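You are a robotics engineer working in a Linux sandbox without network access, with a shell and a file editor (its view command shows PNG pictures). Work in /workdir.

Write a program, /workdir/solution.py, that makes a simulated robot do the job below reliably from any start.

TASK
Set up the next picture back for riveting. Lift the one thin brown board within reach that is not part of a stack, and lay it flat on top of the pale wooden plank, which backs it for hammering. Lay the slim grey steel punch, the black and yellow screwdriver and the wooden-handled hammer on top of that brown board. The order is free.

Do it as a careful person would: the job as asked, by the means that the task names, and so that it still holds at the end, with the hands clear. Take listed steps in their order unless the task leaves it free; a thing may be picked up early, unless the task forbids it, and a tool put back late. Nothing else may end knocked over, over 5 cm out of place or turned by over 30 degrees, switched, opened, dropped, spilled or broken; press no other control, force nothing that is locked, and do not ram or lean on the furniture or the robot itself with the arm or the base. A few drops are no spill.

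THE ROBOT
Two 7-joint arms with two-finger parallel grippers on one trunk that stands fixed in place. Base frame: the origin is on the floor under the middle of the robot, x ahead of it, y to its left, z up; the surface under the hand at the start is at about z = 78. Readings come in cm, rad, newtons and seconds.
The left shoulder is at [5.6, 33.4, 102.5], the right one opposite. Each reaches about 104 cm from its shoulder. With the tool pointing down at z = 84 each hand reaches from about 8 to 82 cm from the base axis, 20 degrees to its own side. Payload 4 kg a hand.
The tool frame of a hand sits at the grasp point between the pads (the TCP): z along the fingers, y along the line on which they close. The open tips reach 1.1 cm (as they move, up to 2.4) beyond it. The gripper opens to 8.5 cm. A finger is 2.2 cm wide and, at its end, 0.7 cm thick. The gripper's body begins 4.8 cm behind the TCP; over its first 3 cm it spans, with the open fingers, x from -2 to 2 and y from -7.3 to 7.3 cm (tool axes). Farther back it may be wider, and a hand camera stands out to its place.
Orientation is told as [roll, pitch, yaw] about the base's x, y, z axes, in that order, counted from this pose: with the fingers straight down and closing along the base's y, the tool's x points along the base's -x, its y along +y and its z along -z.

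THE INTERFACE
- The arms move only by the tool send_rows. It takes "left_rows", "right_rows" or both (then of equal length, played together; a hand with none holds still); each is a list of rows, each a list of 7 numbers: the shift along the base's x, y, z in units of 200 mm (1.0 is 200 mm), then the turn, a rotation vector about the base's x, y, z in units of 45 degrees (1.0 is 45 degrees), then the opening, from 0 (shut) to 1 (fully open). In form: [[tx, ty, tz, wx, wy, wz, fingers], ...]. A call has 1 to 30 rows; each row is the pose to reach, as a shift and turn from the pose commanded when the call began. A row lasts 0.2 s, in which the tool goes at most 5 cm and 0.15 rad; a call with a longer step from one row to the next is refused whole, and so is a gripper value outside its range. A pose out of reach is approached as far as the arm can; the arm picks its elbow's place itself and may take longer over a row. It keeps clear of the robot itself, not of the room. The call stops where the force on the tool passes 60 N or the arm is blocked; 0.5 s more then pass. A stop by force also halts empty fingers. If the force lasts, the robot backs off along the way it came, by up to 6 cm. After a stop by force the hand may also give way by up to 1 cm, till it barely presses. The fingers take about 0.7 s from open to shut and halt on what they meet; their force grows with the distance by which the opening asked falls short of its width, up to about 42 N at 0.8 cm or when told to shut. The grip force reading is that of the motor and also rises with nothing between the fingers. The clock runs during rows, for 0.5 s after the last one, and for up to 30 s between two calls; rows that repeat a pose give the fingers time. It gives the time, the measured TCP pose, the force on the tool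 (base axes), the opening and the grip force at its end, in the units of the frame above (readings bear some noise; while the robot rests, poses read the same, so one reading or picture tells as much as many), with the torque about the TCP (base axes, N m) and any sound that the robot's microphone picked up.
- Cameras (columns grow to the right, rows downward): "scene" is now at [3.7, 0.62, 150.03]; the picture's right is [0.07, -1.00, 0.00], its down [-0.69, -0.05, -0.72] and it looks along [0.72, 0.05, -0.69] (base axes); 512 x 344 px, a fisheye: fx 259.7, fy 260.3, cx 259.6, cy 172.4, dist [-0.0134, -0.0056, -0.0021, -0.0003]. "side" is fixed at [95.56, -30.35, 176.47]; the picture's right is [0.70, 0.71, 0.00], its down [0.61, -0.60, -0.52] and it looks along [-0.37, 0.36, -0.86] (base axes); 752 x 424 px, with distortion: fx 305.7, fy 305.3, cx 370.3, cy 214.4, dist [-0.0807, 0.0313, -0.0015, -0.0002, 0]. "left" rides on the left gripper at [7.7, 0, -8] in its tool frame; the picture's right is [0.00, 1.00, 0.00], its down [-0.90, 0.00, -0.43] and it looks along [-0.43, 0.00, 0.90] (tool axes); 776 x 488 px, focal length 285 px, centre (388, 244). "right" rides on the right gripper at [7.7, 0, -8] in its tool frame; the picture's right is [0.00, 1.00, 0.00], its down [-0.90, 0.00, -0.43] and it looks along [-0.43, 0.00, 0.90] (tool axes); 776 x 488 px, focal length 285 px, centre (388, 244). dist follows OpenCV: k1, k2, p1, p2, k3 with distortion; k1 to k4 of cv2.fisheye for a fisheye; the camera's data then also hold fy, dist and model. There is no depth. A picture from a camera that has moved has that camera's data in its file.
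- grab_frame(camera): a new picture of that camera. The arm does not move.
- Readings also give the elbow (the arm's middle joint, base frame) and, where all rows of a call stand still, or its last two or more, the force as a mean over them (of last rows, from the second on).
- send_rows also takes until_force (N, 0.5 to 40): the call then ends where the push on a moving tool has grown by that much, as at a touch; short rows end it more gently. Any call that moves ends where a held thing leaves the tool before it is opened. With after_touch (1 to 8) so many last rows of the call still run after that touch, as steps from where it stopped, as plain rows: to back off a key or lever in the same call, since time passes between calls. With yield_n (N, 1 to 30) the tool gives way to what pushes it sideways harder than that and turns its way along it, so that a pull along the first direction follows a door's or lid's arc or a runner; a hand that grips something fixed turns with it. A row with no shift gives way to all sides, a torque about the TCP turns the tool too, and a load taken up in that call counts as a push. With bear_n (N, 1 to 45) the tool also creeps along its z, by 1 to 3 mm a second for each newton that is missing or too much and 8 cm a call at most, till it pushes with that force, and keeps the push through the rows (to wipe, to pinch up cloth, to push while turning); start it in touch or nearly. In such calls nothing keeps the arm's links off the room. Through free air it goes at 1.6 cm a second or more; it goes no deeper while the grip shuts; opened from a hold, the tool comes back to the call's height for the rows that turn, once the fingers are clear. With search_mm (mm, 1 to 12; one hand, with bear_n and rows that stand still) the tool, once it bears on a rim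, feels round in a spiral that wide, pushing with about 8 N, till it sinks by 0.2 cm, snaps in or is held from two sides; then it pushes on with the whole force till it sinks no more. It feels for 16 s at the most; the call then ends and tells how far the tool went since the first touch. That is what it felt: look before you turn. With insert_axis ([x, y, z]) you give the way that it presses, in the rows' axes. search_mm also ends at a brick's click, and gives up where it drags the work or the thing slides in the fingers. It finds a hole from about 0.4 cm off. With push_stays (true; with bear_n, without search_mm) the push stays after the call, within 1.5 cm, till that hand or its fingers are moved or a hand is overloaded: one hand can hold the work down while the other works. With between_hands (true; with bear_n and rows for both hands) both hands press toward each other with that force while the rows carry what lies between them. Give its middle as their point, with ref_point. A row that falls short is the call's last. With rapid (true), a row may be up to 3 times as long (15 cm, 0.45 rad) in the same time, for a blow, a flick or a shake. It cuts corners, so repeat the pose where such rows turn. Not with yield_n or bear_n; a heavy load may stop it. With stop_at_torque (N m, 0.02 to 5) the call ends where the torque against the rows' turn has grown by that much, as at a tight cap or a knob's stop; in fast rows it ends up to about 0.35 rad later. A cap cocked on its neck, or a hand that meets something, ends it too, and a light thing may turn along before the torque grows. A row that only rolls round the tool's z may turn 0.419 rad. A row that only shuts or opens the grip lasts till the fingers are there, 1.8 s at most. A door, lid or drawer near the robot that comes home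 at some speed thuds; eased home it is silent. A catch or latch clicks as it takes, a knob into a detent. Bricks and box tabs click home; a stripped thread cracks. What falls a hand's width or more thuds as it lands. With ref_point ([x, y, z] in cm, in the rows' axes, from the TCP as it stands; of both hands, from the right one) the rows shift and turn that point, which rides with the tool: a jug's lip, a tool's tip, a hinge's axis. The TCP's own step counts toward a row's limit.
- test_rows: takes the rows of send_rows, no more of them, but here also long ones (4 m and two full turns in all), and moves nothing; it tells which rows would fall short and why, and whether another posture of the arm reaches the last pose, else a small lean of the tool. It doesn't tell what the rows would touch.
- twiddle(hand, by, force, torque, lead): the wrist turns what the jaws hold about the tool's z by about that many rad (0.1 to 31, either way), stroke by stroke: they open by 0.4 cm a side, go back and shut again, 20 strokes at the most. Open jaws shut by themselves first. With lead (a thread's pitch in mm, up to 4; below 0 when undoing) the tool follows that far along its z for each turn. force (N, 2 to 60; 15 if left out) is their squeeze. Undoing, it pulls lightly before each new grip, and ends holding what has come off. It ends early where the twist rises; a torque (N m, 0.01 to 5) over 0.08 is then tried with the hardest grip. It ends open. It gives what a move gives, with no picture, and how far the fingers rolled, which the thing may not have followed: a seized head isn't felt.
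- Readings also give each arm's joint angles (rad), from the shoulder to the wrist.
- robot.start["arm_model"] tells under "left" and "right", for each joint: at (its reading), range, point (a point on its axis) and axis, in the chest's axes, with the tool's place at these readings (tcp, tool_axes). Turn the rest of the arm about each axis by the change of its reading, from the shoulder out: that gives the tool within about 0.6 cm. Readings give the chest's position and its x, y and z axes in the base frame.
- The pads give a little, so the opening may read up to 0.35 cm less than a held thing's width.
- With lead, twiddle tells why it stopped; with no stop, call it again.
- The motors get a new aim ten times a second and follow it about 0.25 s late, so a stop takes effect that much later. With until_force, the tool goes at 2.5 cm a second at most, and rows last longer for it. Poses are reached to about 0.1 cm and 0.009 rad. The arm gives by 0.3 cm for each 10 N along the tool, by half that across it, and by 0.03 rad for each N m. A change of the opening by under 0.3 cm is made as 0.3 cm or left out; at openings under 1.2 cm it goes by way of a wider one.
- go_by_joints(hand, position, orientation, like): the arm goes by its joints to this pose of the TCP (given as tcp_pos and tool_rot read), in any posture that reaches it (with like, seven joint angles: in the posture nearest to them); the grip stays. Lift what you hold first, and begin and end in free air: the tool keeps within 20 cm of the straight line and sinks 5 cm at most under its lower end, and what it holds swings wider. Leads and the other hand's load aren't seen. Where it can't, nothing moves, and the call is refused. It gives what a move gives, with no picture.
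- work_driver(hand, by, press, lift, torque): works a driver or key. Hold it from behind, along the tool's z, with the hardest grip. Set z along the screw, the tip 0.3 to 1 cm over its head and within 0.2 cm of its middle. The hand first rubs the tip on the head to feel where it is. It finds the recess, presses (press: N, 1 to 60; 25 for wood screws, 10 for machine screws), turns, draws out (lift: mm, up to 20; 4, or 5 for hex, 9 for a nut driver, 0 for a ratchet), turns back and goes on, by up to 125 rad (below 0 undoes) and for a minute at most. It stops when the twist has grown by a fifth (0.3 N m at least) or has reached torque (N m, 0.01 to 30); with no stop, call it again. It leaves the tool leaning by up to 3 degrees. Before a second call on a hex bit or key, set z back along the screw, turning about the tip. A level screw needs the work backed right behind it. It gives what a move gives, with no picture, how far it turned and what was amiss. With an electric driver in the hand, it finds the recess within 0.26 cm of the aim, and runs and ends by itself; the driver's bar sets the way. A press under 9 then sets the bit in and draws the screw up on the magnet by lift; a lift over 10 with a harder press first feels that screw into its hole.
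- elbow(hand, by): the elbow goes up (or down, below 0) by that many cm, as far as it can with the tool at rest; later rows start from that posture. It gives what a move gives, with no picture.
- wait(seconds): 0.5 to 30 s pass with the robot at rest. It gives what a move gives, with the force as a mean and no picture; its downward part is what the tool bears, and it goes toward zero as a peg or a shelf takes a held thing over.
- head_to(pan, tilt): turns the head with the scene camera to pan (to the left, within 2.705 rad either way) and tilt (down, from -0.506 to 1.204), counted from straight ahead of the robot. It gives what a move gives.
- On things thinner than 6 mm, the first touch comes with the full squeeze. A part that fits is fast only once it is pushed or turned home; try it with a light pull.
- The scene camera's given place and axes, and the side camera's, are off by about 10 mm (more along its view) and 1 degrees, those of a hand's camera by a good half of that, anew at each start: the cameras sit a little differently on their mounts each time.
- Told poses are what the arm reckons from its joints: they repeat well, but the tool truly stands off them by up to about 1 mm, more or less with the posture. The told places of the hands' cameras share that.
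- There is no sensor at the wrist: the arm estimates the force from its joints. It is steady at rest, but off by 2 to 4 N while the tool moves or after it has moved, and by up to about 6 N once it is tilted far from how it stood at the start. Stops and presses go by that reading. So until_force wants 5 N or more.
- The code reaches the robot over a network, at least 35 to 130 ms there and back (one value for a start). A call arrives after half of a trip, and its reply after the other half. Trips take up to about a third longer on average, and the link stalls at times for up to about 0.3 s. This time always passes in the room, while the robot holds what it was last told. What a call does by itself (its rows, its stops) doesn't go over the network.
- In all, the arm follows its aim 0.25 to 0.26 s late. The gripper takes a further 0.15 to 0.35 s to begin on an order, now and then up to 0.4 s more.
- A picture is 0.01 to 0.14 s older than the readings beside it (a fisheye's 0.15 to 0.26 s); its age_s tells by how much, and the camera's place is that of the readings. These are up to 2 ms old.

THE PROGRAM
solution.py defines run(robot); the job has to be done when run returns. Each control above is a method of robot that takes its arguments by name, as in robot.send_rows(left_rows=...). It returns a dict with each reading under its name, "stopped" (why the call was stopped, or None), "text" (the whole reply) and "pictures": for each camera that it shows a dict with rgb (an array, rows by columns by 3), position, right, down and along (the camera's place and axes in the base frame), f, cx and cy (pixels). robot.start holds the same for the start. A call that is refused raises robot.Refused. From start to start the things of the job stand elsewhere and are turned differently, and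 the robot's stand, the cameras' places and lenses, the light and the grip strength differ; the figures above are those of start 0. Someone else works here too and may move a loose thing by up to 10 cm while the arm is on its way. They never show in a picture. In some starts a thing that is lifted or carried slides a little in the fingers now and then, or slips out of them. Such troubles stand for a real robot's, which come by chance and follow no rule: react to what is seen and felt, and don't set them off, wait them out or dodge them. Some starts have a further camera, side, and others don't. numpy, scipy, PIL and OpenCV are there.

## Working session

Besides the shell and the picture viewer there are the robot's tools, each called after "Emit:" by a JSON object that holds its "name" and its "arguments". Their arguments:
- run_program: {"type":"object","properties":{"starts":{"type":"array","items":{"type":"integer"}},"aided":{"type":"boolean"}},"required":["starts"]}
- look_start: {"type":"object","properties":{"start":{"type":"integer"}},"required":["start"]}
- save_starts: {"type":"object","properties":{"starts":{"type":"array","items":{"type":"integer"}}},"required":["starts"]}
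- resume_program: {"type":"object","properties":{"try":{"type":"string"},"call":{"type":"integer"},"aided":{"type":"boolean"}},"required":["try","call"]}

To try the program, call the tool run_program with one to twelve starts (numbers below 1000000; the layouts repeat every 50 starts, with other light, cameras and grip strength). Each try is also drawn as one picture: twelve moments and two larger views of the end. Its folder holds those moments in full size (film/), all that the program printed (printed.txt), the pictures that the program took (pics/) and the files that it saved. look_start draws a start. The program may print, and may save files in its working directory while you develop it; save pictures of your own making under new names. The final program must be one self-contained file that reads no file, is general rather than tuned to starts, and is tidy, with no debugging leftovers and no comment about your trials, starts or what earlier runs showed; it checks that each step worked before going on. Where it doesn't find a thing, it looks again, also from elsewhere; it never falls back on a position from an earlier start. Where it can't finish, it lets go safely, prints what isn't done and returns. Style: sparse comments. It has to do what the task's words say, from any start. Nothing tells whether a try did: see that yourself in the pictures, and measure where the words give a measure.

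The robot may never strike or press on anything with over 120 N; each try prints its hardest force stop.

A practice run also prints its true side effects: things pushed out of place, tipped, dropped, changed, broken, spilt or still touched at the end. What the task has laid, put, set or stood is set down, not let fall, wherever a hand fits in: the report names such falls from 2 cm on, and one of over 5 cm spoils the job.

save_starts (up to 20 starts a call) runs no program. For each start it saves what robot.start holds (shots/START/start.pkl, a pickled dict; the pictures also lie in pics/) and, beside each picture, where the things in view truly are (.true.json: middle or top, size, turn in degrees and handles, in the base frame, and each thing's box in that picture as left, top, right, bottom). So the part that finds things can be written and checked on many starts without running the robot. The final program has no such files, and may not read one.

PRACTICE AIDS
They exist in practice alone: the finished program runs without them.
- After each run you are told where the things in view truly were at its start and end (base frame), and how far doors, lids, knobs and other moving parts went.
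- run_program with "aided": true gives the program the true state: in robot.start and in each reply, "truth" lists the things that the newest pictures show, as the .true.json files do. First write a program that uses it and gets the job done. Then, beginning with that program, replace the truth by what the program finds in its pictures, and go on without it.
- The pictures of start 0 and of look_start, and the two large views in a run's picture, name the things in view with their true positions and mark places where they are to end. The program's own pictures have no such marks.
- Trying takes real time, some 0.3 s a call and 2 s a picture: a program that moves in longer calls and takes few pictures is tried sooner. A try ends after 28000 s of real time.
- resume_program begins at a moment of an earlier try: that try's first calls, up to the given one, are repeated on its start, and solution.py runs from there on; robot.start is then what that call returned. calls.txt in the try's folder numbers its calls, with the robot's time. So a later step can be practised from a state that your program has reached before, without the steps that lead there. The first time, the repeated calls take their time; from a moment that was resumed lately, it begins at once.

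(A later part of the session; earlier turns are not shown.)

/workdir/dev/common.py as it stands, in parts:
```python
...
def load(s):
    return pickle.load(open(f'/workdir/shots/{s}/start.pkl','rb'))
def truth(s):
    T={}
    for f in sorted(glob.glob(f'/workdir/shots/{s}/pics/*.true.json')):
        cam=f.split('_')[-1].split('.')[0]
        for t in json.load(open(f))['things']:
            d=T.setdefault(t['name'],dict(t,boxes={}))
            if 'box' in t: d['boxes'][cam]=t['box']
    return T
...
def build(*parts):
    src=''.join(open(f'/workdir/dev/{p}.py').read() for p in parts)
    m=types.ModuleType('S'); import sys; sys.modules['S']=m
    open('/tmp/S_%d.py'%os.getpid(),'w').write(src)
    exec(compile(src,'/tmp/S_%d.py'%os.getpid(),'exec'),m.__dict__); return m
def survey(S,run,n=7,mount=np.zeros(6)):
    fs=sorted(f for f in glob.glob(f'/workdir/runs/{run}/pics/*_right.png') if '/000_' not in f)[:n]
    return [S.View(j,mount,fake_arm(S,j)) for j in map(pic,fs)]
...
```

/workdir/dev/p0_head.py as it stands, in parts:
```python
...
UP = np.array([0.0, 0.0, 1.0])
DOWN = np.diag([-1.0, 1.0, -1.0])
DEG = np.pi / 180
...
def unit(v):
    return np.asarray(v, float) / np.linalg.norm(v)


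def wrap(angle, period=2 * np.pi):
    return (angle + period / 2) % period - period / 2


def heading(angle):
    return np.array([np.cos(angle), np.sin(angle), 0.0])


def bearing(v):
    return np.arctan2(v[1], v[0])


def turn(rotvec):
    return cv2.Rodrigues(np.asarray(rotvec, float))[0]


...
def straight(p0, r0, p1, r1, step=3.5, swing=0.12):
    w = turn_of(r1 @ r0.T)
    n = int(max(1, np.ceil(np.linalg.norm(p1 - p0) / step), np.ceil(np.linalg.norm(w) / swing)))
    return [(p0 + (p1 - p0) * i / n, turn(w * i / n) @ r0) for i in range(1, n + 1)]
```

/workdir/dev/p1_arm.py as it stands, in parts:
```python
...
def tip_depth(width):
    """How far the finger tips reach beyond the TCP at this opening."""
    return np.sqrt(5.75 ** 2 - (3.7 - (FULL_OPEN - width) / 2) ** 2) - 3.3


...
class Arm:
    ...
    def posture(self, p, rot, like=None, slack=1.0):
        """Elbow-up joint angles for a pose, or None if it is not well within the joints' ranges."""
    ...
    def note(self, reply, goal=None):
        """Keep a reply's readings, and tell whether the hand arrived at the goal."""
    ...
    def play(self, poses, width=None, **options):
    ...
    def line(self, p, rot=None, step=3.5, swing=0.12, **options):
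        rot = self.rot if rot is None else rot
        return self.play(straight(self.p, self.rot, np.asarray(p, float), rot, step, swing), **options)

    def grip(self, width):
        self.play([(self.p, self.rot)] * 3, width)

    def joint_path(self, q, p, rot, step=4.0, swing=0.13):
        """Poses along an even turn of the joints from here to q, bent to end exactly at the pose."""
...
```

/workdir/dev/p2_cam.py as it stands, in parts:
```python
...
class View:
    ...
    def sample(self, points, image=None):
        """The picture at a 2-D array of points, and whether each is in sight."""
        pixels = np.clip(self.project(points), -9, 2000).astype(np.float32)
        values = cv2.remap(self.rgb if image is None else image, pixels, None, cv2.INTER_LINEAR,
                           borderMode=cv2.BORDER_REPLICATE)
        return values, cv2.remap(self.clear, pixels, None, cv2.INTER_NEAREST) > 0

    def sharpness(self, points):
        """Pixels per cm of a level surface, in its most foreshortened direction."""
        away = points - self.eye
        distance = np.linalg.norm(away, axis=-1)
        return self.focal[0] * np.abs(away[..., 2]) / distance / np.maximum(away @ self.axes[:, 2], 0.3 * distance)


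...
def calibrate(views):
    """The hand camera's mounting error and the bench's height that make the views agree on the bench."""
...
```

```bash
cd /workdir/dev && python -c "
from common import *
for s in range(40):
    T=truth(s)
    g=lambda n:[v for k,v in T.items() if n in k]
    if s==0:
        for k,v in T.items(): print(k,{a:b for a,b in v.items() if a!='boxes'})
"; ls ../runs/006_start0 ../runs/006_start0/pics; cat ../runs/006_start0/calls.txt | head -30; cat mont.py
```

```text
work board {'name': 'work board', 'centre': [72.0, 23.0, 87.4], 'size': [45.0, 22.2, 0.3], 'yaw': -90.0, 'tilt': 0, 'foot_top_z': [87.3, 87.6], 'box': [0, 403, 309, 488]}
scrap plank {'name': 'scrap plank', 'centre': [45.1, 11.8, 78.6], 'size': [30.0, 20.0, 1.2], 'yaw': -9.0, 'tilt': 0, 'foot_top_z': [78.0, 79.2], 'box': [0, 181, 165, 364]}
nail punch {'name': 'nail punch', 'centre': [36.6, -4.6, 78.5], 'size': [9.0, 0.9, 0.9], 'yaw': -24.0, 'tilt': 6, 'foot_top_z': [78.0, 79.0]}
screwdriver {'name': 'screwdriver', 'centre': [96.5, -7.0, 78.9], 'size': [18.8, 1.7, 1.7], 'yaw': 71.0, 'tilt': 1, 'foot_top_z': [77.9, 79.9], 'handles': [[94.4, -13.0, 78.8]]}
hammer {'name': 'hammer', 'centre': [57.2, -15.7, 79.2], 'size': [23.4, 8.4, 2.4], 'yaw': 109.0, 'tilt': 2, 'foot_top_z': [77.8, 80.5], 'handles': [[55.8, -11.4, 79.1]], 'box': [0, 320, 10, 336]}
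paint brush {'name': 'paint brush', 'centre': [39.0, 80.0, 78.8], 'size': [18.5, 3.5, 1.7], 'yaw': -82.0, 'tilt': 0, 'foot_top_z': [78.0, 79.7], 'handles': [[38.3, 85.4, 78.8]], 'box': [466, 240, 603, 276]}
picture hanger {'name': 'picture hanger', 'centre': [71.3, 0.7, 78.1], 'size': [1.1, 1.8, 0.3], 'yaw': -150.0, 'tilt': 0, 'foot_top_z': [78.0, 78.3], 'box': [80, 392, 91, 399]}
glue bottle {'name': 'glue bottle', 'centre': [39.0, 96.0, 86.7], 'size': [6.6, 4.2, 17.5], 'yaw': -80.0, 'tilt': 0, 'foot_top_z': [78.0, 95.5], 'box': [617, 243, 776, 343]}
ink pad {'name': 'ink pad', 'centre': [64.0, 59.0, 78.8], 'size': [11.0, 14.4, 1.6], 'yaw': -90.0, 'tilt': 0, 'foot_top_z': [78.0, 79.6], 'box': [352, 343, 417, 404]}
../runs/006_start0:
calls.txt
film
film.png
pics
printed.txt
solution.py

../runs/006_start0/pics:
000_left.json
000_left.png
000_right.json
000_right.png
000_scene.json
000_scene.png
000_side.json
000_side.png
007_right.json
007_right.png
008_scene.json
008_scene.png
010_right.json
010_right.png
013_right.json
013_right.png
015_right.json
015_right.png
018_right.json
018_right.png
019_scene.json
019_scene.png
021_right.json
021_right.png
023_right.json
023_right.png
1 1.2 s head_to
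2 2.7 s send_rows
3 3.7 s send_rows
4 5.2 s elbow
5 7.7 s send_rows
6 7.7 s grab_frame
7 7.8 s grab_frame
8 10.5 s send_rows
9 10.5 s grab_frame
10 14.1 s send_rows
11 14.1 s grab_frame
12 17.9 s send_rows
13 17.9 s grab_frame
14 22.0 s send_rows
15 22.1 s grab_frame
16 22.1 s grab_frame
17 23.9 s send_rows
18 23.9 s grab_frame
19 26.7 s send_rows
20 26.7 s grab_frame
import sys,cv2,numpy as np
out=sys.argv[1]; cols=int(sys.argv[2]); sc=float(sys.argv[3]); fs=sys.argv[4:]
ims=[cv2.imread(f) for f in fs]
H=max(i.shape[0] for i in ims); W=max(i.shape[1] for i in ims)
T=[]
for f,i in zip(fs,ims):
    t=np.zeros((H,W,3),np.uint8); t[:i.shape[0],:i.shape[1]]=i
    t=cv2.resize(t,None,fx=sc,fy=sc,interpolation=cv2.INTER_AREA if sc<1 else cv2.INTER_CUBIC)
    p=f.split('/'); cv2.putText(t,(p[1] if len(p)>2 else '')+' '+p[-1][:-4],(5,14),0,0.45,(0,255,255),1); T.append(t)
while len(T)%cols: T.append(np.zeros_like(T[0]))
cv2.imwrite(out,np.vstack([np.hstack(T[i:i+cols]) for i in range(0,len(T),cols)]))
```

```bash
cd /workdir/dev && python mont.py a.png 3 0.7 $(ls ../runs/006_start2/pics/*_right.png | grep -v 000_) $(ls ../runs/006_start2/pics/*_scene.png | grep -v 000_)
```

```text
(no output)
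```

View /workdir/dev/a.png

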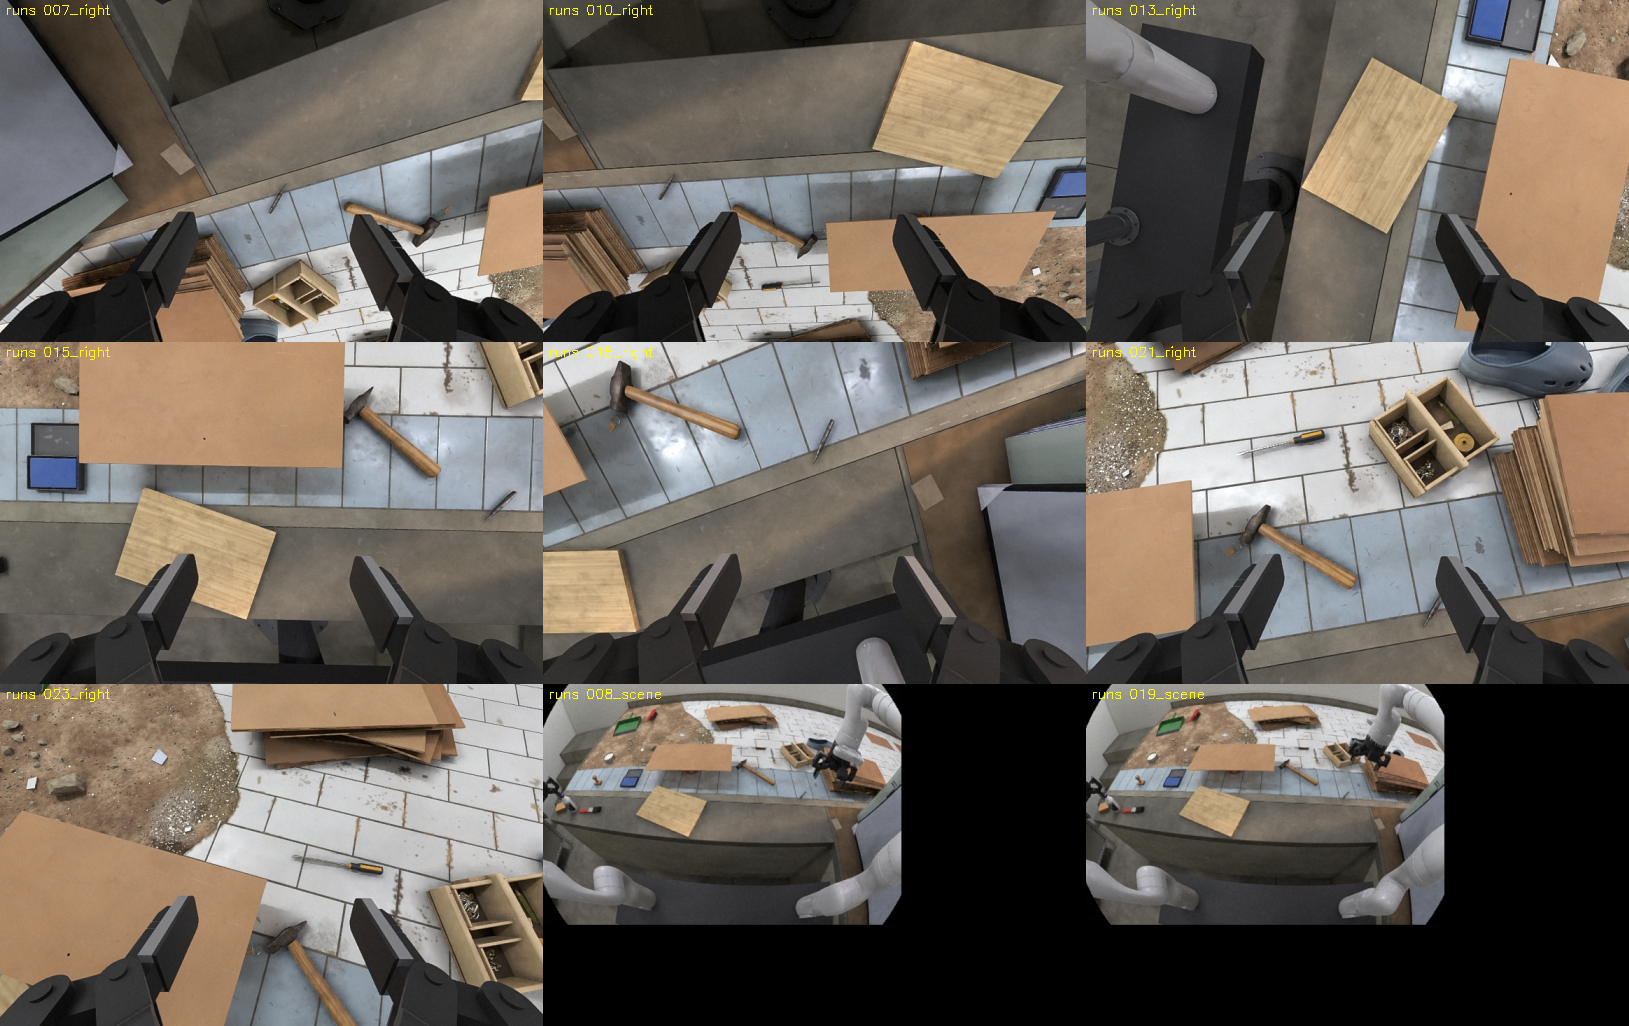

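```bash
cd /workdir/dev && cat > table.py <<'E'
from common import *
for s in range(40):
    T=truth(s)
    f=lambda n:('%5.1f %5.1f %4d'%(*T[n]['centre'][:2],T[n]['yaw'])) if n in T else ' '*16
    print('%2d'%s,'|',f('work board')[:11],'| P',f('scrap plank'),'| u',f('nail punch'),'| s',f('screwdriver'),'| h',f('hammer'))
E
python table.py
```

```text
 0 |  72.0  23.0 | P  45.1  11.8   -9 | u  36.6  -4.6  -24 | s  96.5  -7.0   71 | h  57.2 -15.7  109
 1 |  72.0  18.0 | P  40.8  15.4   63 | u  50.3 -44.6   12 | s 100.9 -11.2   28 | h  74.3 -17.6   36
 2 |  77.0  23.0 | P  48.7  28.6 -108 | u  60.1 -37.0  137 | s  97.1 -11.7   96 | h  74.4 -13.5 -129
 3 |  77.0  23.0 | P  51.7  32.3   87 | u  42.5  -9.3  131 | s  91.0   0.2   67 | h  66.9  -8.8   76
 4 |  72.0  18.0 | P  41.9  14.5   97 | u  47.0 -51.4 -151 | s  99.4  -4.7   12 | h  62.6 -21.5  157
 5 |  67.0  18.0 | P  38.7  16.6   73 | u  33.4 -43.9   63 | s  88.0 -12.1  153 | h  55.2 -37.9 -157
 6 |  67.0  23.0 | P  37.9  16.7   -1 | u  60.2 -28.2  119 | s  99.1  -4.6   53 | h  56.6 -13.5  174
 7 |  72.0  23.0 | P  41.7  43.4   99 | u  42.3 -41.9 -129 | s  93.7 -11.2  -66 | h  53.5  -1.4  155
 8 |  67.0  23.0 | P  40.2  18.0  151 | u  31.1  -8.5  -35 | s  76.3 -10.9  138 | h  52.0 -15.2  155
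 9 |  77.0  23.0 | P  50.0  16.2  167 | u  40.9 -36.1 -111 | s 105.8 -21.1   17 | h  70.4 -13.9  136
10 |  67.0  23.0 | P  38.9   8.0  111 | u  57.2 -33.2   77 | s  90.5 -17.7  103 | h  76.9  -2.0   72
11 |  67.0  23.0 | P  40.0   6.8  115 | u  32.9 -33.4 -172 | s  48.8 -28.8  144 | h  87.8  -4.4  130
12 |  72.0  23.0 | P  39.1  19.3  -89 | u  65.7 -10.0   16 | s  91.1 -18.7   65 | h  71.6 -19.6 -173
13 |  72.0  23.0 | P  41.7  29.7  -69 | u  61.1 -10.7  -25 | s  57.1 -24.0  132 | h  90.3   0.8  -15
14 |  72.0  18.0 | P  43.8  21.4   17 | u  42.5  -7.5  162 | s  95.4 -19.1    2 | h  75.7   4.8 -173
15 |  67.0  23.0 | P  36.1  35.3   76 | u  50.9 -40.8  -74 | s  87.2  -1.3    8 | h  68.6 -17.0 -145
16 |  77.0  23.0 | P  47.0  21.1  127 | u  65.1 -36.5 -145 | s 105.6 -17.7  -53 | h  61.8  -8.0 -175
17 |  67.0  18.0 | P  34.7  28.0   98 | u  39.8 -32.1 -130 | s  92.6 -12.2  105 | h  61.3 -28.1  -97
18 |  72.0  23.0 | P  45.4  25.7   83 | u  69.0 -24.4  -79 | s  94.2  -3.7   61 | h  74.5  10.3   -4
19 |  72.0  23.0 | P  41.1  33.9  162 | u  36.4 -10.2   35 | s  97.0 -21.4   40 | h  85.8   3.3   83
20 |  77.0  18.0 | P  50.5  -3.4  -23 | u  38.4 -27.9   17 | s  64.9 -37.4 -128 | h  95.1  -6.0  168
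21 |  72.0  23.0 | P  46.3  21.6  -16 | u  58.3 -41.3 -114 | s  97.5  -1.2   84 | h  54.5  -8.4 -163
22 |  67.0  23.0 | P  38.5  25.5  -44 | u  54.2 -43.7   52 | s  78.0 -18.9  175 | h  91.9  -9.3   -8
23 |  72.0  23.0 | P  44.1  22.5   -2 | u  59.6 -42.9   15 | s  95.9 -13.3  -48 | h  64.8 -14.4  -46
24 |  67.0  23.0 | P  35.0  37.6  -65 | u  46.1 -18.9  -97 | s  86.3 -21.2  141 | h  76.3  -0.1  -88
25 |  72.0  23.0 | P  41.9  22.6  -94 | u  42.1 -23.2   49 | s 102.6  -2.4   35 | h  50.2  -0.9  171
26 |  77.0  23.0 | P  47.4  10.5  -80 | u  41.8 -23.6  -32 | s 104.9   0.0    0 | h  68.1 -23.9 -134
27 |  67.0  23.0 | P  40.0  15.9  -95 | u  36.9 -18.1  -85 | s  67.1  -6.5  -11 | h  58.5 -36.3 -103
28 |  72.0  23.0 | P  43.0  31.5  175 | u  39.8   0.0  160 | s  61.9 -34.4  -47 | h  62.9 -12.4 -160
29 |  67.0  23.0 | P  38.1  21.5  -90 | u  44.4 -19.8 -112 | s  80.8 -14.5  -70 | h  63.4 -22.8  -99
30 |  77.0  18.0 | P  51.6  27.6  -32 | u  64.6 -23.3   13 | s  96.6  -0.1   29 | h  65.3  -4.2   98
31 |  77.0  18.0 | P  48.8  29.8   21 | u  48.6 -32.7  -24 | s  87.6 -17.5  113 | h  67.3 -26.9 -172
32 |  72.0  23.0 | P  39.5  24.3 -180 | u  34.6 -23.9  178 | s  63.2 -31.1  166 | h  83.2   2.7   78
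33 |  72.0  23.0 | P  39.8   6.6  -66 | u  60.6 -17.4   70 | s  74.3 -19.9   51 | h  86.3  -1.2   18
34 |  72.0  23.0 | P  44.1  25.3  -93 | u  32.6 -24.5  103 | s  98.3 -12.8  -54 | h  82.6  -7.8  -71
35 |  67.0  23.0 | P  34.8  36.3  -76 | u  27.2 -18.4  -51 | s  89.1  -5.8   -5 | h  94.1 -18.0    3
36 |  72.0  23.0 | P  47.1  31.3 -101 | u  58.2 -39.8  177 | s  94.4   2.9   21 | h  76.0 -16.1 -158
37 |  72.0  23.0 | P  43.5  37.5 -179 | u  42.3  -7.4  -37 | s 101.1 -13.1   54 | h  58.5 -36.0  -95
38 |  72.0  23.0 | P  46.0  30.6 -127 | u  33.8 -14.1   89 | s  85.0  -5.9   89 | h  63.3 -15.8   85
39 |  72.0  23.0 | P  36.6  43.0  -91 | u  40.0 -44.2  -94 | s  99.1  -2.9   87 | h  62.8 -11.0   97
```

```bash
cd /workdir/dev && cat e3.py && python -c "
from common import *
S=build('p0_head','p1_arm')
import types
st=load(1); A=S.Arm(types.SimpleNamespace(start=st),'right')
print(A.low,A.high,A.q)
def side(az,el,up):
    z=S.heading(az*S.DEG)*np.cos(el*S.DEG)-S.UP*np.sin(el*S.DEG); x=np.cross(S.UP*up,z); x/=np.linalg.norm(x)
    return np.column_stack([x,np.cross(z,x),z])
for up in (1,-1):
  for p,az,el in [((72,-3.5,87.5),90,0),((72,-3.5,87.5),60,0),((77,1.5,87.5),90,0),((77,1.5,87.5),75,0),((67,1.5,87.5),120,0),((40,-6,86),90,11),((40,-6,81),90,40),((35,6,86),90,11),((35,6,81),90,40),((47,-13,86),111,11),((47,-13,81),111,40),((41,21,86),99,11),((41,21,86),70,11),((31,-4,86),100,11),((31,-4,81),100,40)]:
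    print(up,p,az,el,A.posture(np.array(p,float),side(az,el,up)))
"
```

```text
def run(robot):
    b=Bot(robot); h='right'
    r=robot.test_rows(right_rows=[[3,0,0,0,0,0,1]]); print(r)
    r=robot.test_rows(right_rows=[[0.2,0,0,0,0,0,1],[0.4,0,0,0,0,0,1]]); print(r)
    b.move('left',[44,25,105],rv([-1.1,0,0])@DOWN,step=4,turn=0.14); b.log('left')
    b.move(h,[48,-12,98],DOWN,o=0.0,step=4,hold=4); b.grab('left'); b.grab('right')
    b.move(h,[48,-12,98],rv([0,0,np.pi/2])@DOWN,turn=0.14); b.grab('left'); b.log(h)
    b.move(h,o=0.45,hold=4); b.grab('left'); b.grab('right')
    b.move('left',[35,55,112],DOWN,step=4,turn=0.14)
    for n in ['nail punch','screwdriver','hammer']:
        t=b.T[n]; c=np.array(t.get('handles',[t['centre']])[0])
        yaw=(t['yaw']+0)%180
        if yaw<30: yaw+=180
        R=rv([0,0,np.radians(yaw+90)])@DOWN if yaw<130 else rv([0,0,np.radians(yaw-90)])@DOWN
        b.move(h,c+[0,0,14],R,o=1,step=4,turn=0.14); b.move(h,c+[0,0,5]); b.log(h,n); b.grab('right')
        b.move(h,c+[0,0,14])
[-3.05 -2.2  -3.05  0.03 -3.05 -2.04 -3.05] [3.05 2.2  3.05 2.53 3.05 2.04 3.05] [-0.48  0.31 -1.12  1.52  0.28  1.49  2.5 ]
1 (72, -3.5, 87.5) 90 0 [-0.02  1.45  0.    0.81 -1.56  1.59 -2.45]
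1 (72, -3.5, 87.5) 60 0 [ 0.05  1.22  0.    1.56 -2.12  1.38 -1.88]
1 (77, 1.5, 87.5) 90 0 None
1 (77, 1.5, 87.5) 75 0 [ 0.07  1.39  0.    0.99 -1.82  1.34 -2.31]
1 (67, 1.5, 87.5) 120 0 None
1 (40, -6, 86) 90 11 [-0.1   1.05  0.    2.16 -1.49  1.37 -1.49]
1 (40, -6, 81) 90 40 [ 0.1   0.79  0.    2.22 -1.55  0.87 -1.75]
1 (35, 6, 86) 90 11 [ 0.29  1.07  0.    2.28 -1.89  1.44 -1.36]
1 (35, 6, 81) 90 40 [ 0.48  0.79  0.    2.26 -1.98  0.83 -1.68]
1 (47, -13, 86) 111 11 [-0.16  1.14  0.    1.53 -1.02  1.62 -1.97]
1 (47, -13, 81) 111 40 [-0.04  0.92  0.    1.69 -0.87  1.16 -2.11]
1 (41, 21, 86) 99 11 [ 0.54  1.09  0.    1.76 -1.89  1.28 -1.86]
1 (41, 21, 86) 70 11 [ 0.8   1.05  0.    2.13  0.42 -1.41  1.59]
1 (31, -4, 86) 100 11 [-0.03  1.07  0.    2.28 -1.41  1.34 -1.36]
1 (31, -4, 81) 100 40 [ 0.19  0.78  0.    2.36 -1.59  0.87 -1.57]
-1 (72, -3.5, 87.5) 90 0 [-0.02  1.45  0.    0.81 -1.56  1.59  0.69]
-1 (72, -3.5, 87.5) 60 0 [ 0.05  1.22  0.    1.56 -2.12  1.38  1.27]
-1 (77, 1.5, 87.5) 90 0 None
-1 (77, 1.5, 87.5) 75 0 [ 0.07  1.39  0.    0.99 -1.82  1.34  0.83]
-1 (67, 1.5, 87.5) 120 0 None
-1 (40, -6, 86) 90 11 [-0.1   1.05  0.    2.16 -1.49  1.37  1.65]
-1 (40, -6, 81) 90 40 [ 0.1   0.79  0.    2.22 -1.55  0.87  1.39]
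-1 (35, 6, 86) 90 11 [ 0.29  1.07  0.    2.28 -1.89  1.44  1.78]
-1 (35, 6, 81) 90 40 [ 0.48  0.79  0.    2.26 -1.98  0.83  1.46]
-1 (47, -13, 86) 111 11 [-0.16  1.14  0.    1.53 -1.02  1.62  1.17]
-1 (47, -13, 81) 111 40 [-0.04  0.92  0.    1.69 -0.87  1.16  1.04]
-1 (41, 21, 86) 99 11 [ 0.54  1.09  0.    1.76 -1.89  1.28  1.29]
-1 (41, 21, 86) 70 11 [ 0.8   1.05  0.    2.13  0.42 -1.41 -1.56]
-1 (31, -4, 86) 100 11 [-0.03  1.07  0.    2.28 -1.41  1.34  1.79]
-1 (31, -4, 81) 100 40 [ 0.19  0.78  0.    2.36 -1.59  0.87  1.57]
```

```bash
cd /workdir/dev && cat > e5.py <<'E'

def park(L):
    a=bearing(L.p-L.shoulder); b=60*DEG; r0=np.hypot(*(L.p-L.shoulder)[:2])
    n=int(abs(b-a)/0.1)+4; p0,rot0=L.p,L.rot
    P=[(np.r_[(L.shoulder+heading(a+(b-a)*s)*(r0+(35-r0)*s))[:2],p0[2]+(113-p0[2])*s],turn(UP*(b-a)*s)@rot0) for s in np.linspace(0,1,n+1)[1:]]
    L.play(P)
def side(az,el=0):
    z=heading(az)*np.cos(el)-UP*np.sin(el); x=unit(np.cross(-UP,z))
    return np.column_stack([x,np.cross(z,x),z])
def log(R,tag): print(tag,np.round(R.at[0],1),np.round(R.gap,2),R.force,np.round(R.q,2))
def go(R,p,rot):
    q=R.posture(p,rot,R.q); ok=R.play(R.joint_path(q,p,rot)); log(R,'go %s'%ok)
    if abs(R.q[2])>0.3:
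        e=Rotation.from_matrix(rot@DOWN).as_euler('xyz')
        r=R.robot.go_by_joints(hand='right',position=p.tolist(),orientation=e.tolist(),like=q.tolist()); print(R.note(r,(p,rot)),r['time_s']); log(R,'joints')
def run(robot):
    T={t['name']:t for t in robot.start['truth']}
    L,R=Arm(robot,'left'),Arm(robot,'right')
    park(L)
    c=np.array(T['work board']['centre']); P=np.array(T['scrap plank']['centre']); py=T['scrap plank']['yaw']*DEG
    py=90*DEG+wrap(py-90*DEG,np.pi/2)
    skew=np.clip(95*DEG-py,-30*DEG,-10*DEG if c[0]>74 else 0)
    u=heading(90*DEG); rot=side(90*DEG+skew); g=c-u*22.5+rot[:,2]*1.0+UP*0.05
    R.line(R.p+[0,0,112-R.p[2]])
    go(R,g-rot[:,2]*8+UP*12,rot)
    R.line(g-rot[:,2]*8,width=3.4); R.line(g,step=2); R.grip(0); log(R,'grip')
    R.line(g+UP*4,step=1); log(R,'lift')
    Q=turn(UP*(py-90*DEG)); u2=Q@u; v2=np.cross(UP,u2)
    c2=np.r_[P[:2],79.35]; g2=c2+Q@(g-c); r2=Q@rot
    th=11*DEG; tilt=turn(v2*th); far=c2+u2*22.5-UP*0.15
    g3=far-UP*1.0+tilt@(g2-far); r3=tilt@r2
    print(R.line(np.r_[g2[:2],93],r2,step=2.5,swing=0.06)); log(R,'over'); robot.grab_frame(camera='right'); robot.grab_frame(camera='scene')
    print(R.line(g3+UP*3,r3,step=1.5,swing=0.04)); print(R.line(g3,step=0.6)); log(R,'down'); robot.grab_frame(camera='right')
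    w=3.8
    R.play([(g3+r3[:,1]*-(w/2-0.15)*s,r3) for s in (0.0,0,0,0)],w); log(R,'open'); robot.grab_frame(camera='right')
    pad=np.array([0,w/2,-1.0])
    r4=side(bearing(r3[:,2]),40*DEG)
    low=np.array([0,w/2+0.7,tip_depth(w)])
    e0=R.p+r3@pad
    e1=e0.copy(); e1[2]=78.25+(r4@(pad-low))[2]
    poses=[(p-r@pad,r) for p,r in straight(e0,r3,e1,r4,0.6,0.06)]
    print(R.play(poses)); log(R,'low'); robot.grab_frame(camera='right')
    back=-heading(bearing(r4[:,2]))
    print(R.line(R.p+back*4.5,step=0.5)); log(R,'out'); robot.grab_frame(camera='right')
    R.line(R.p+back*1+UP*14); robot.grab_frame(camera='right')
E
cat p0_head.py p1_arm.py e5.py > ../solution.py
```

```text
(no output)
```

Emit:
{"name": "run_program", "arguments": {"starts": [3,21], "aided": true}}

```text
start 3: the program ran to its end; ended at 37 s after 23 calls; force stops 0; side effects: none; picture: runs/007_start3/film.png
truly, at the start (base frame, cm): work board middle [77.0, 23.0, 87.4], turned -90.0 degrees; scrap plank middle [51.7, 32.3, 78.6], turned 87.0 degrees; nail punch middle [42.5, -9.3, 78.5], turned 131.0 degrees; screwdriver middle [91.0, 0.2, 78.9], turned 67.0 degrees; hammer middle [66.9, -8.8, 79.2], turned 76.0 degrees; hand cleaner tub middle [77.0, 23.0, 82.5], turned -90.0 degrees
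truly, at the end (base frame, cm): work board middle [51.5, 33.1, 79.5], turned -94.0 degrees; scrap plank middle [51.7, 32.3, 78.6], turned 87.0 degrees; nail punch middle [42.5, -9.3, 78.5], turned 131.0 degrees; screwdriver middle [91.0, 0.2, 78.9], turned 67.0 degrees; hammer middle [66.9, -8.8, 79.2], turned 76.0 degrees; lid middle [77.0, 23.0, 86.8], turned -90.0 degrees; hand cleaner tub middle [77.0, 23.0, 82.5], turned -90.0 degrees; paint brush middle [44.0, 80.0, 78.8], turned -82.0 degrees
go True [75.8 -6.5 99.4] 8.52 [-2.2 -2.3 -0.6] [-0.2   1.23 -0.36  1.   -1.35  1.3   0.62]
True 13.8
joints [75.8 -6.4 99.5] 8.52 [-2.2 -0.7 -0.4] [-0.06  1.19 -0.    1.   -1.63  1.48  0.63]
grip [77.2  1.5 87.5] 0.29 [-1.6 -1.8 -0.3] [ 0.04  1.45 -0.04  0.82 -1.68  1.37  0.71]
lift [77.2  1.5 91.4] 0.33 [-2.  -1.2 -2.5] [ 0.04  1.37 -0.05  0.88 -1.67  1.36  0.69]
True
over [50.7 10.8 93. ] 0.33 [-3.  -2.6 -3.1] [ 0.2   1.05 -0.21  1.97 -2.08  1.36  1.55]
True
True
down [50.8 11.7 86.8] 0.33 [-0.5 -1.6 -1.1] [ 0.27  1.06 -0.15  1.96 -2.13  1.22  1.57]
open [50.7 11.7 86.8] 3.8 [-0.6 -0.7 -2. ] [ 0.27  1.05 -0.15  1.96 -2.13  1.2   1.56]
True
low [51.  12.3 81.7] 3.8 [ 0.5 -1.4 -2.3] [ 0.44  0.87 -0.1   1.83 -1.89  0.58  1.04]
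True
out [50.   7.9 81.7] 3.8 [-1.6 -0.8 -0.9] [ 0.38  0.83 -0.07  1.94 -1.89  0.65  1.12]

start 21: the program ran to its end; ended at 37 s after 22 calls; force stops 0; side effects: none; picture: runs/007_start21/film.png
truly, at the start (base frame, cm): work board middle [72.0, 23.0, 87.4], turned -90.0 degrees; scrap plank middle [46.3, 21.6, 78.6], turned -16.0 degrees; nail punch middle [58.3, -41.3, 78.5], turned -114.0 degrees; screwdriver middle [97.5, -1.2, 78.9], turned 84.0 degrees; hammer middle [54.5, -8.4, 79.2], turned -163.0 degrees; picture hanger middle [71.3, 0.7, 78.1], turned -150.0 degrees; hand cleaner tub middle [72.0, 23.0, 82.5], turned -90.0 degrees
truly, at the end (base frame, cm): work board middle [46.5, 22.2, 79.3], turned -106.0 degrees; scrap plank middle [46.3, 21.6, 78.6], turned -16.0 degrees; nail punch middle [58.3, -41.3, 78.5], turned -114.0 degrees; screwdriver middle [97.5, -1.2, 78.9], turned 84.0 degrees; hammer middle [54.5, -8.4, 79.2], turned -163.0 degrees; paint brush middle [39.0, 80.0, 78.8], turned -82.0 degrees; lid middle [72.0, 23.0, 86.8], turned -90.0 degrees; hand cleaner tub middle [72.0, 23.0, 82.5], turned -90.0 degrees
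go True [71.9 -6.5 99.4] 8.53 [-2.7 -2.4 -0.8] [-0.18  1.26 -0.3   0.91 -1.29  1.49  0.56]
grip [72.   1.5 87.5] 0.28 [-1.3 -3.   0.3] [-0.05  1.48 -0.3   0.79 -1.32  1.4   0.67]
lift [72.   1.6 91.4] 0.28 [-1.8 -1.8 -2.4] [-0.06  1.39 -0.31  0.86 -1.32  1.38  0.64]
True
over [40.5  0.9 92.9] 0.32 [-0.6 -2.9 -3.3] [-0.19  1.16 -0.44  2.4  -1.99  1.32  2.06]
True
True
down [40.6  1.7 86.8] 0.28 [-1.1 -2.  -2.1] [-0.1   1.15 -0.39  2.39 -2.11  1.22  2.06]
open [40.6  1.7 86.8] 3.79 [-1.  -1.5 -2.3] [-0.1   1.15 -0.39  2.39 -2.11  1.22  2.06]
True
low [40.8  2.4 81.7] 3.79 [-0.6 -1.3  0.6] [ 0.14  0.81 -0.37  2.31 -2.39  0.64  1.78]
True
out [39.6 -1.9 81.7] 3.79 [-1.7 -1.2  0.3] [ 0.03  0.8  -0.35  2.4  -2.31  0.69  1.82]
```

View /workdir/runs/007_start3/film.png

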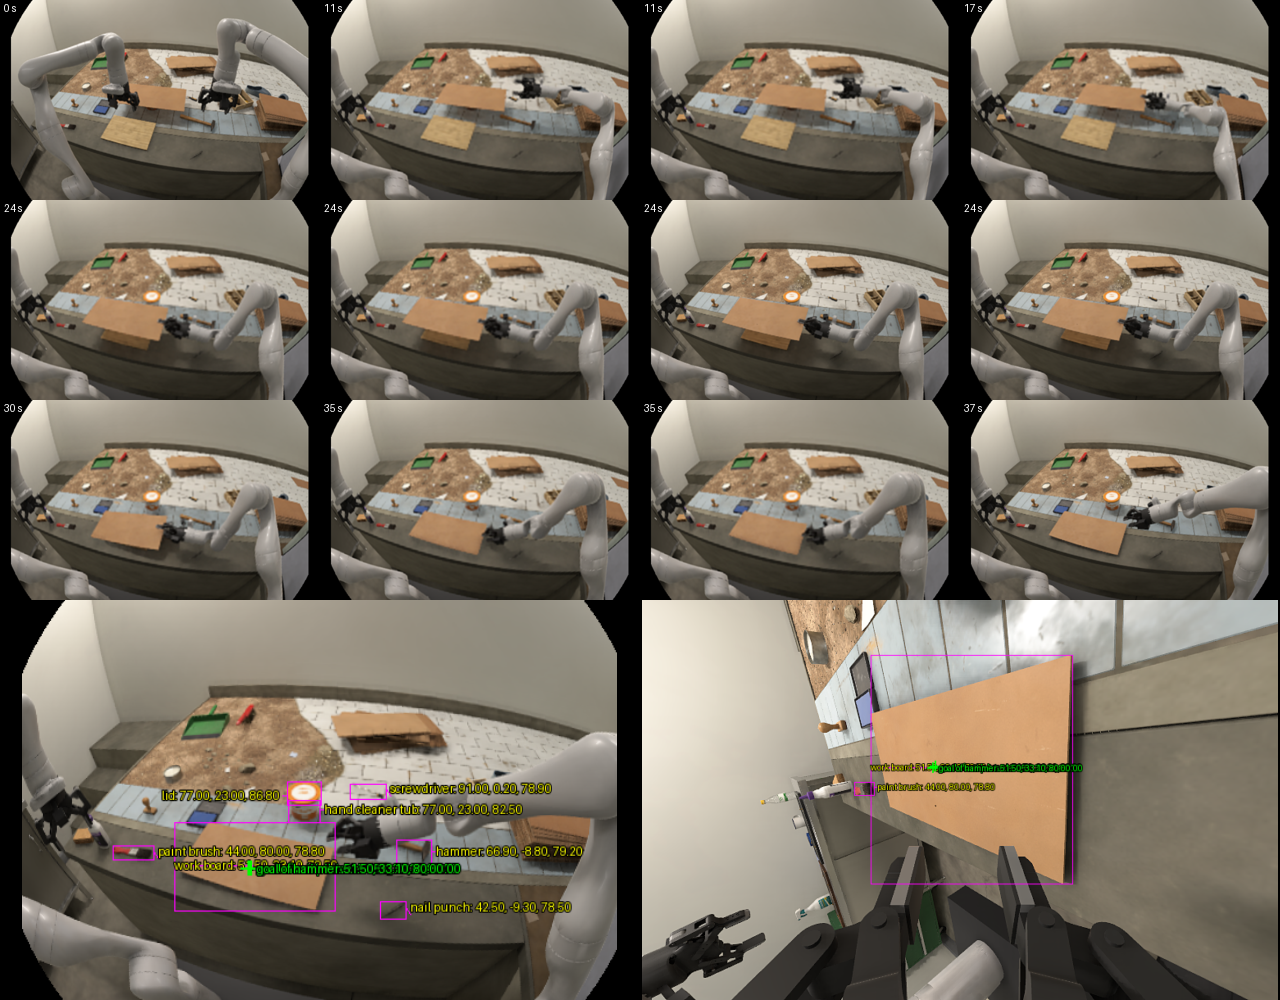

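```bash
cd /workdir/dev && python mont.py a.png 3 0.66 $(ls ../runs/007_start3/pics/*.png | grep -v 000_)
```

```text
(no output)
```

View /workdir/dev/a.png

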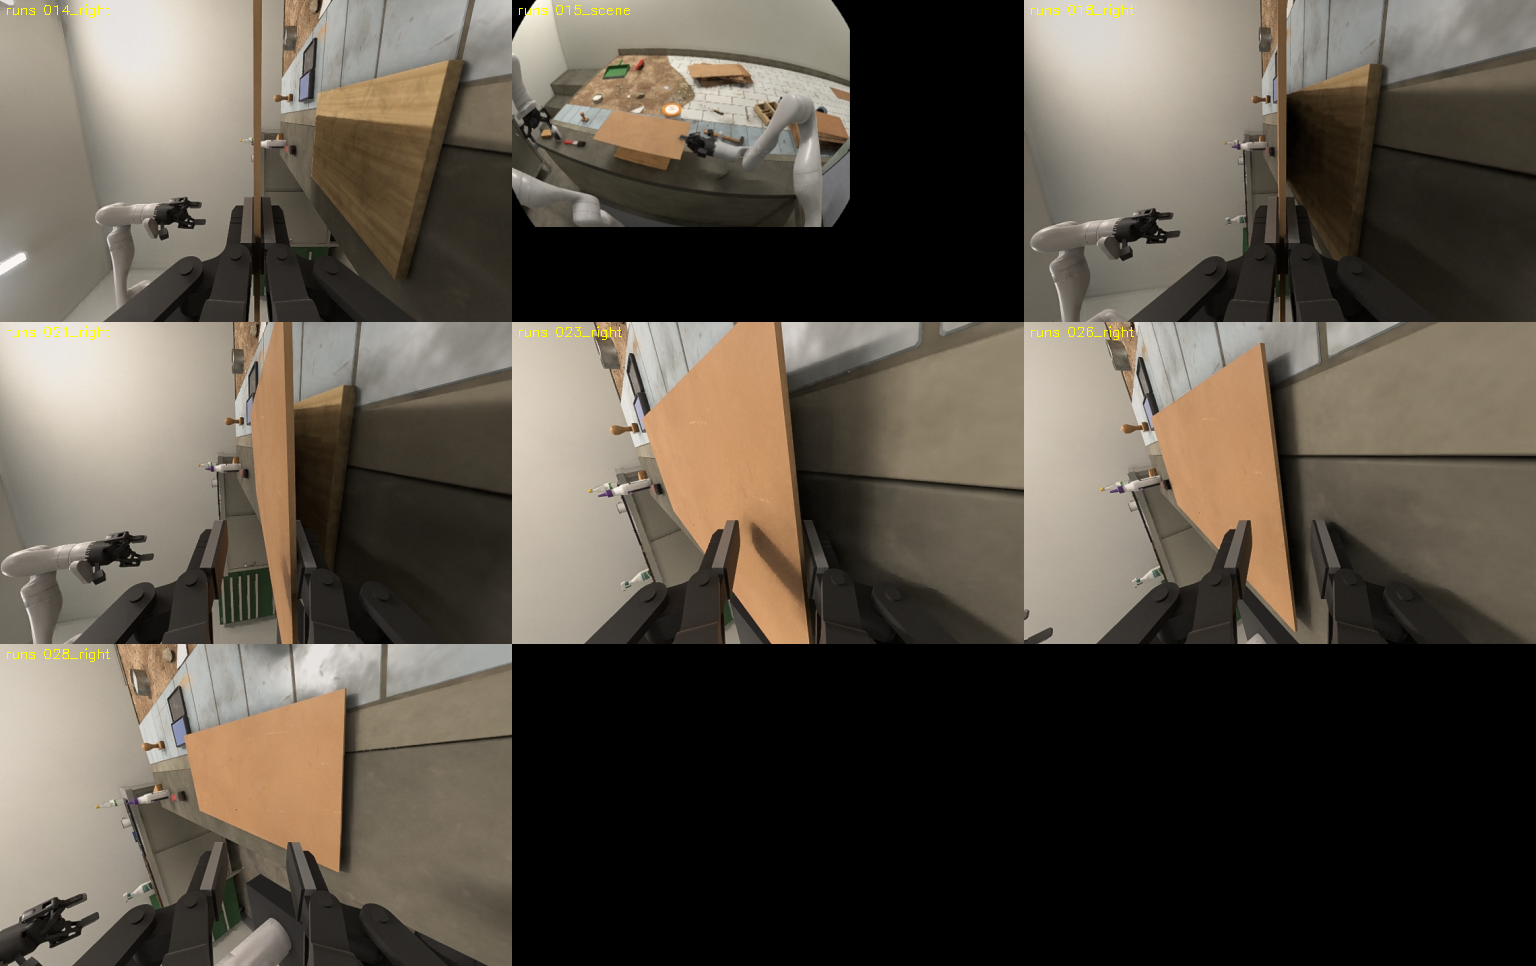

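```bash
cd /workdir/dev && cat > calall.py <<'E'
from common import *
import sys
S=build('p0_head','p1_arm','p2_cam')
out={}
for s in range(12):
    V=survey(S,f'006_start{s}')
    out[s]=S.calibrate(V); print(s,out[s])
pickle.dump(out,open('cal.pkl','wb'))
E
python calall.py; cat > shapes.py <<'E'
from common import *
S=build('p0_head','p1_arm','p2_cam')
C=pickle.load(open('cal.pkl','rb'))
rows=[]
for s in [1,2,3,5,8,10,11]:
    V=survey(S,f'006_start{s}',mount=C[s][0]); T=truth(s); row=[]
    for n,L,h in (('hammer',13,1.1),('screwdriver',11,0.85),('nail punch',6,0.45)):
        t=T[n]; c=np.array(t['centre']); c[2]=C[s][1]+h; u=S.heading(t['yaw']*S.DEG); v=np.cross(S.UP,u)
        a,b=np.meshgrid(np.arange(-L,L,0.04),np.arange(-5,5,0.07 if 0 else 0.04)[25:-25] if n!='hammer' else np.arange(-5,5,0.05))
        if n=='hammer': a,b=np.meshgrid(np.arange(-L,L,0.05),np.arange(-5,5,0.05))
        P=c+a[...,None]*u-b[...,None]*v
        best=max(V,key=lambda w:w.sample(P)[1].mean()**8*w.sharpness(c))
        im=best.sample(P)[0].copy(); k=20 if n=='hammer' else 25
        for i in range(-L,L): im[:6 if i%5 else 14,(i+L)*k]=(255,0,0)
        im[100,::6]=(0,255,0)
        row.append(im[:200])
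    rows.append(np.hstack(row))
cv2.imwrite('a.png',np.vstack(rows)[...,::-1])
E
python shapes.py
```

```text
0 (array([ 0.42,  0.2 ,  0.8 ,  0.01, -0.  ,  0.01]), np.float64(78.03849654183823), np.int64(205))
1 (array([-0.56,  0.25, -0.19,  0.  , -0.01,  0.  ]), np.float64(78.07711331909714), np.int64(182))
2 (array([-0.15, -0.08,  0.61, -0.01, -0.  , -0.01]), np.float64(78.01268313947622), np.int64(180))
3 (array([-0.13, -0.56,  0.43, -0.  ,  0.  ,  0.  ]), np.float64(78.09157264576183), np.int64(177))
4 (array([-0.15,  1.02, -0.61, -0.01, -0.  , -0.01]), np.float64(78.18931838986882), np.int64(183))
5 (array([ 0.03, -0.53, -0.1 ,  0.01,  0.01,  0.  ]), np.float64(77.71194911702892), np.int64(182))
6 (array([ 0.11,  0.47,  0.12, -0.  , -0.01, -0.  ]), np.float64(78.09161579747659), np.int64(207))
7 (array([ 0.1 , -0.27, -1.02, -0.  ,  0.01, -0.01]), np.float64(78.02735665817437), np.int64(239))
8 (array([ 0.41, -0.15,  1.3 ,  0.01,  0.  , -0.02]), np.float64(78.0648600167327), np.int64(219))
9 (array([ 0.73, -0.25, -1.05, -0.  , -0.01, -0.  ]), np.float64(77.89738187497751), np.int64(184))
10 (array([ 0.16,  0.14,  0.35,  0.  ,  0.  , -0.  ]), np.float64(78.25346118057784), np.int64(198))
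11 (array([-0.45, -0.28,  1.07, -0.01,  0.01, -0.01]), np.float64(77.67417608611267), np.int64(223))
```

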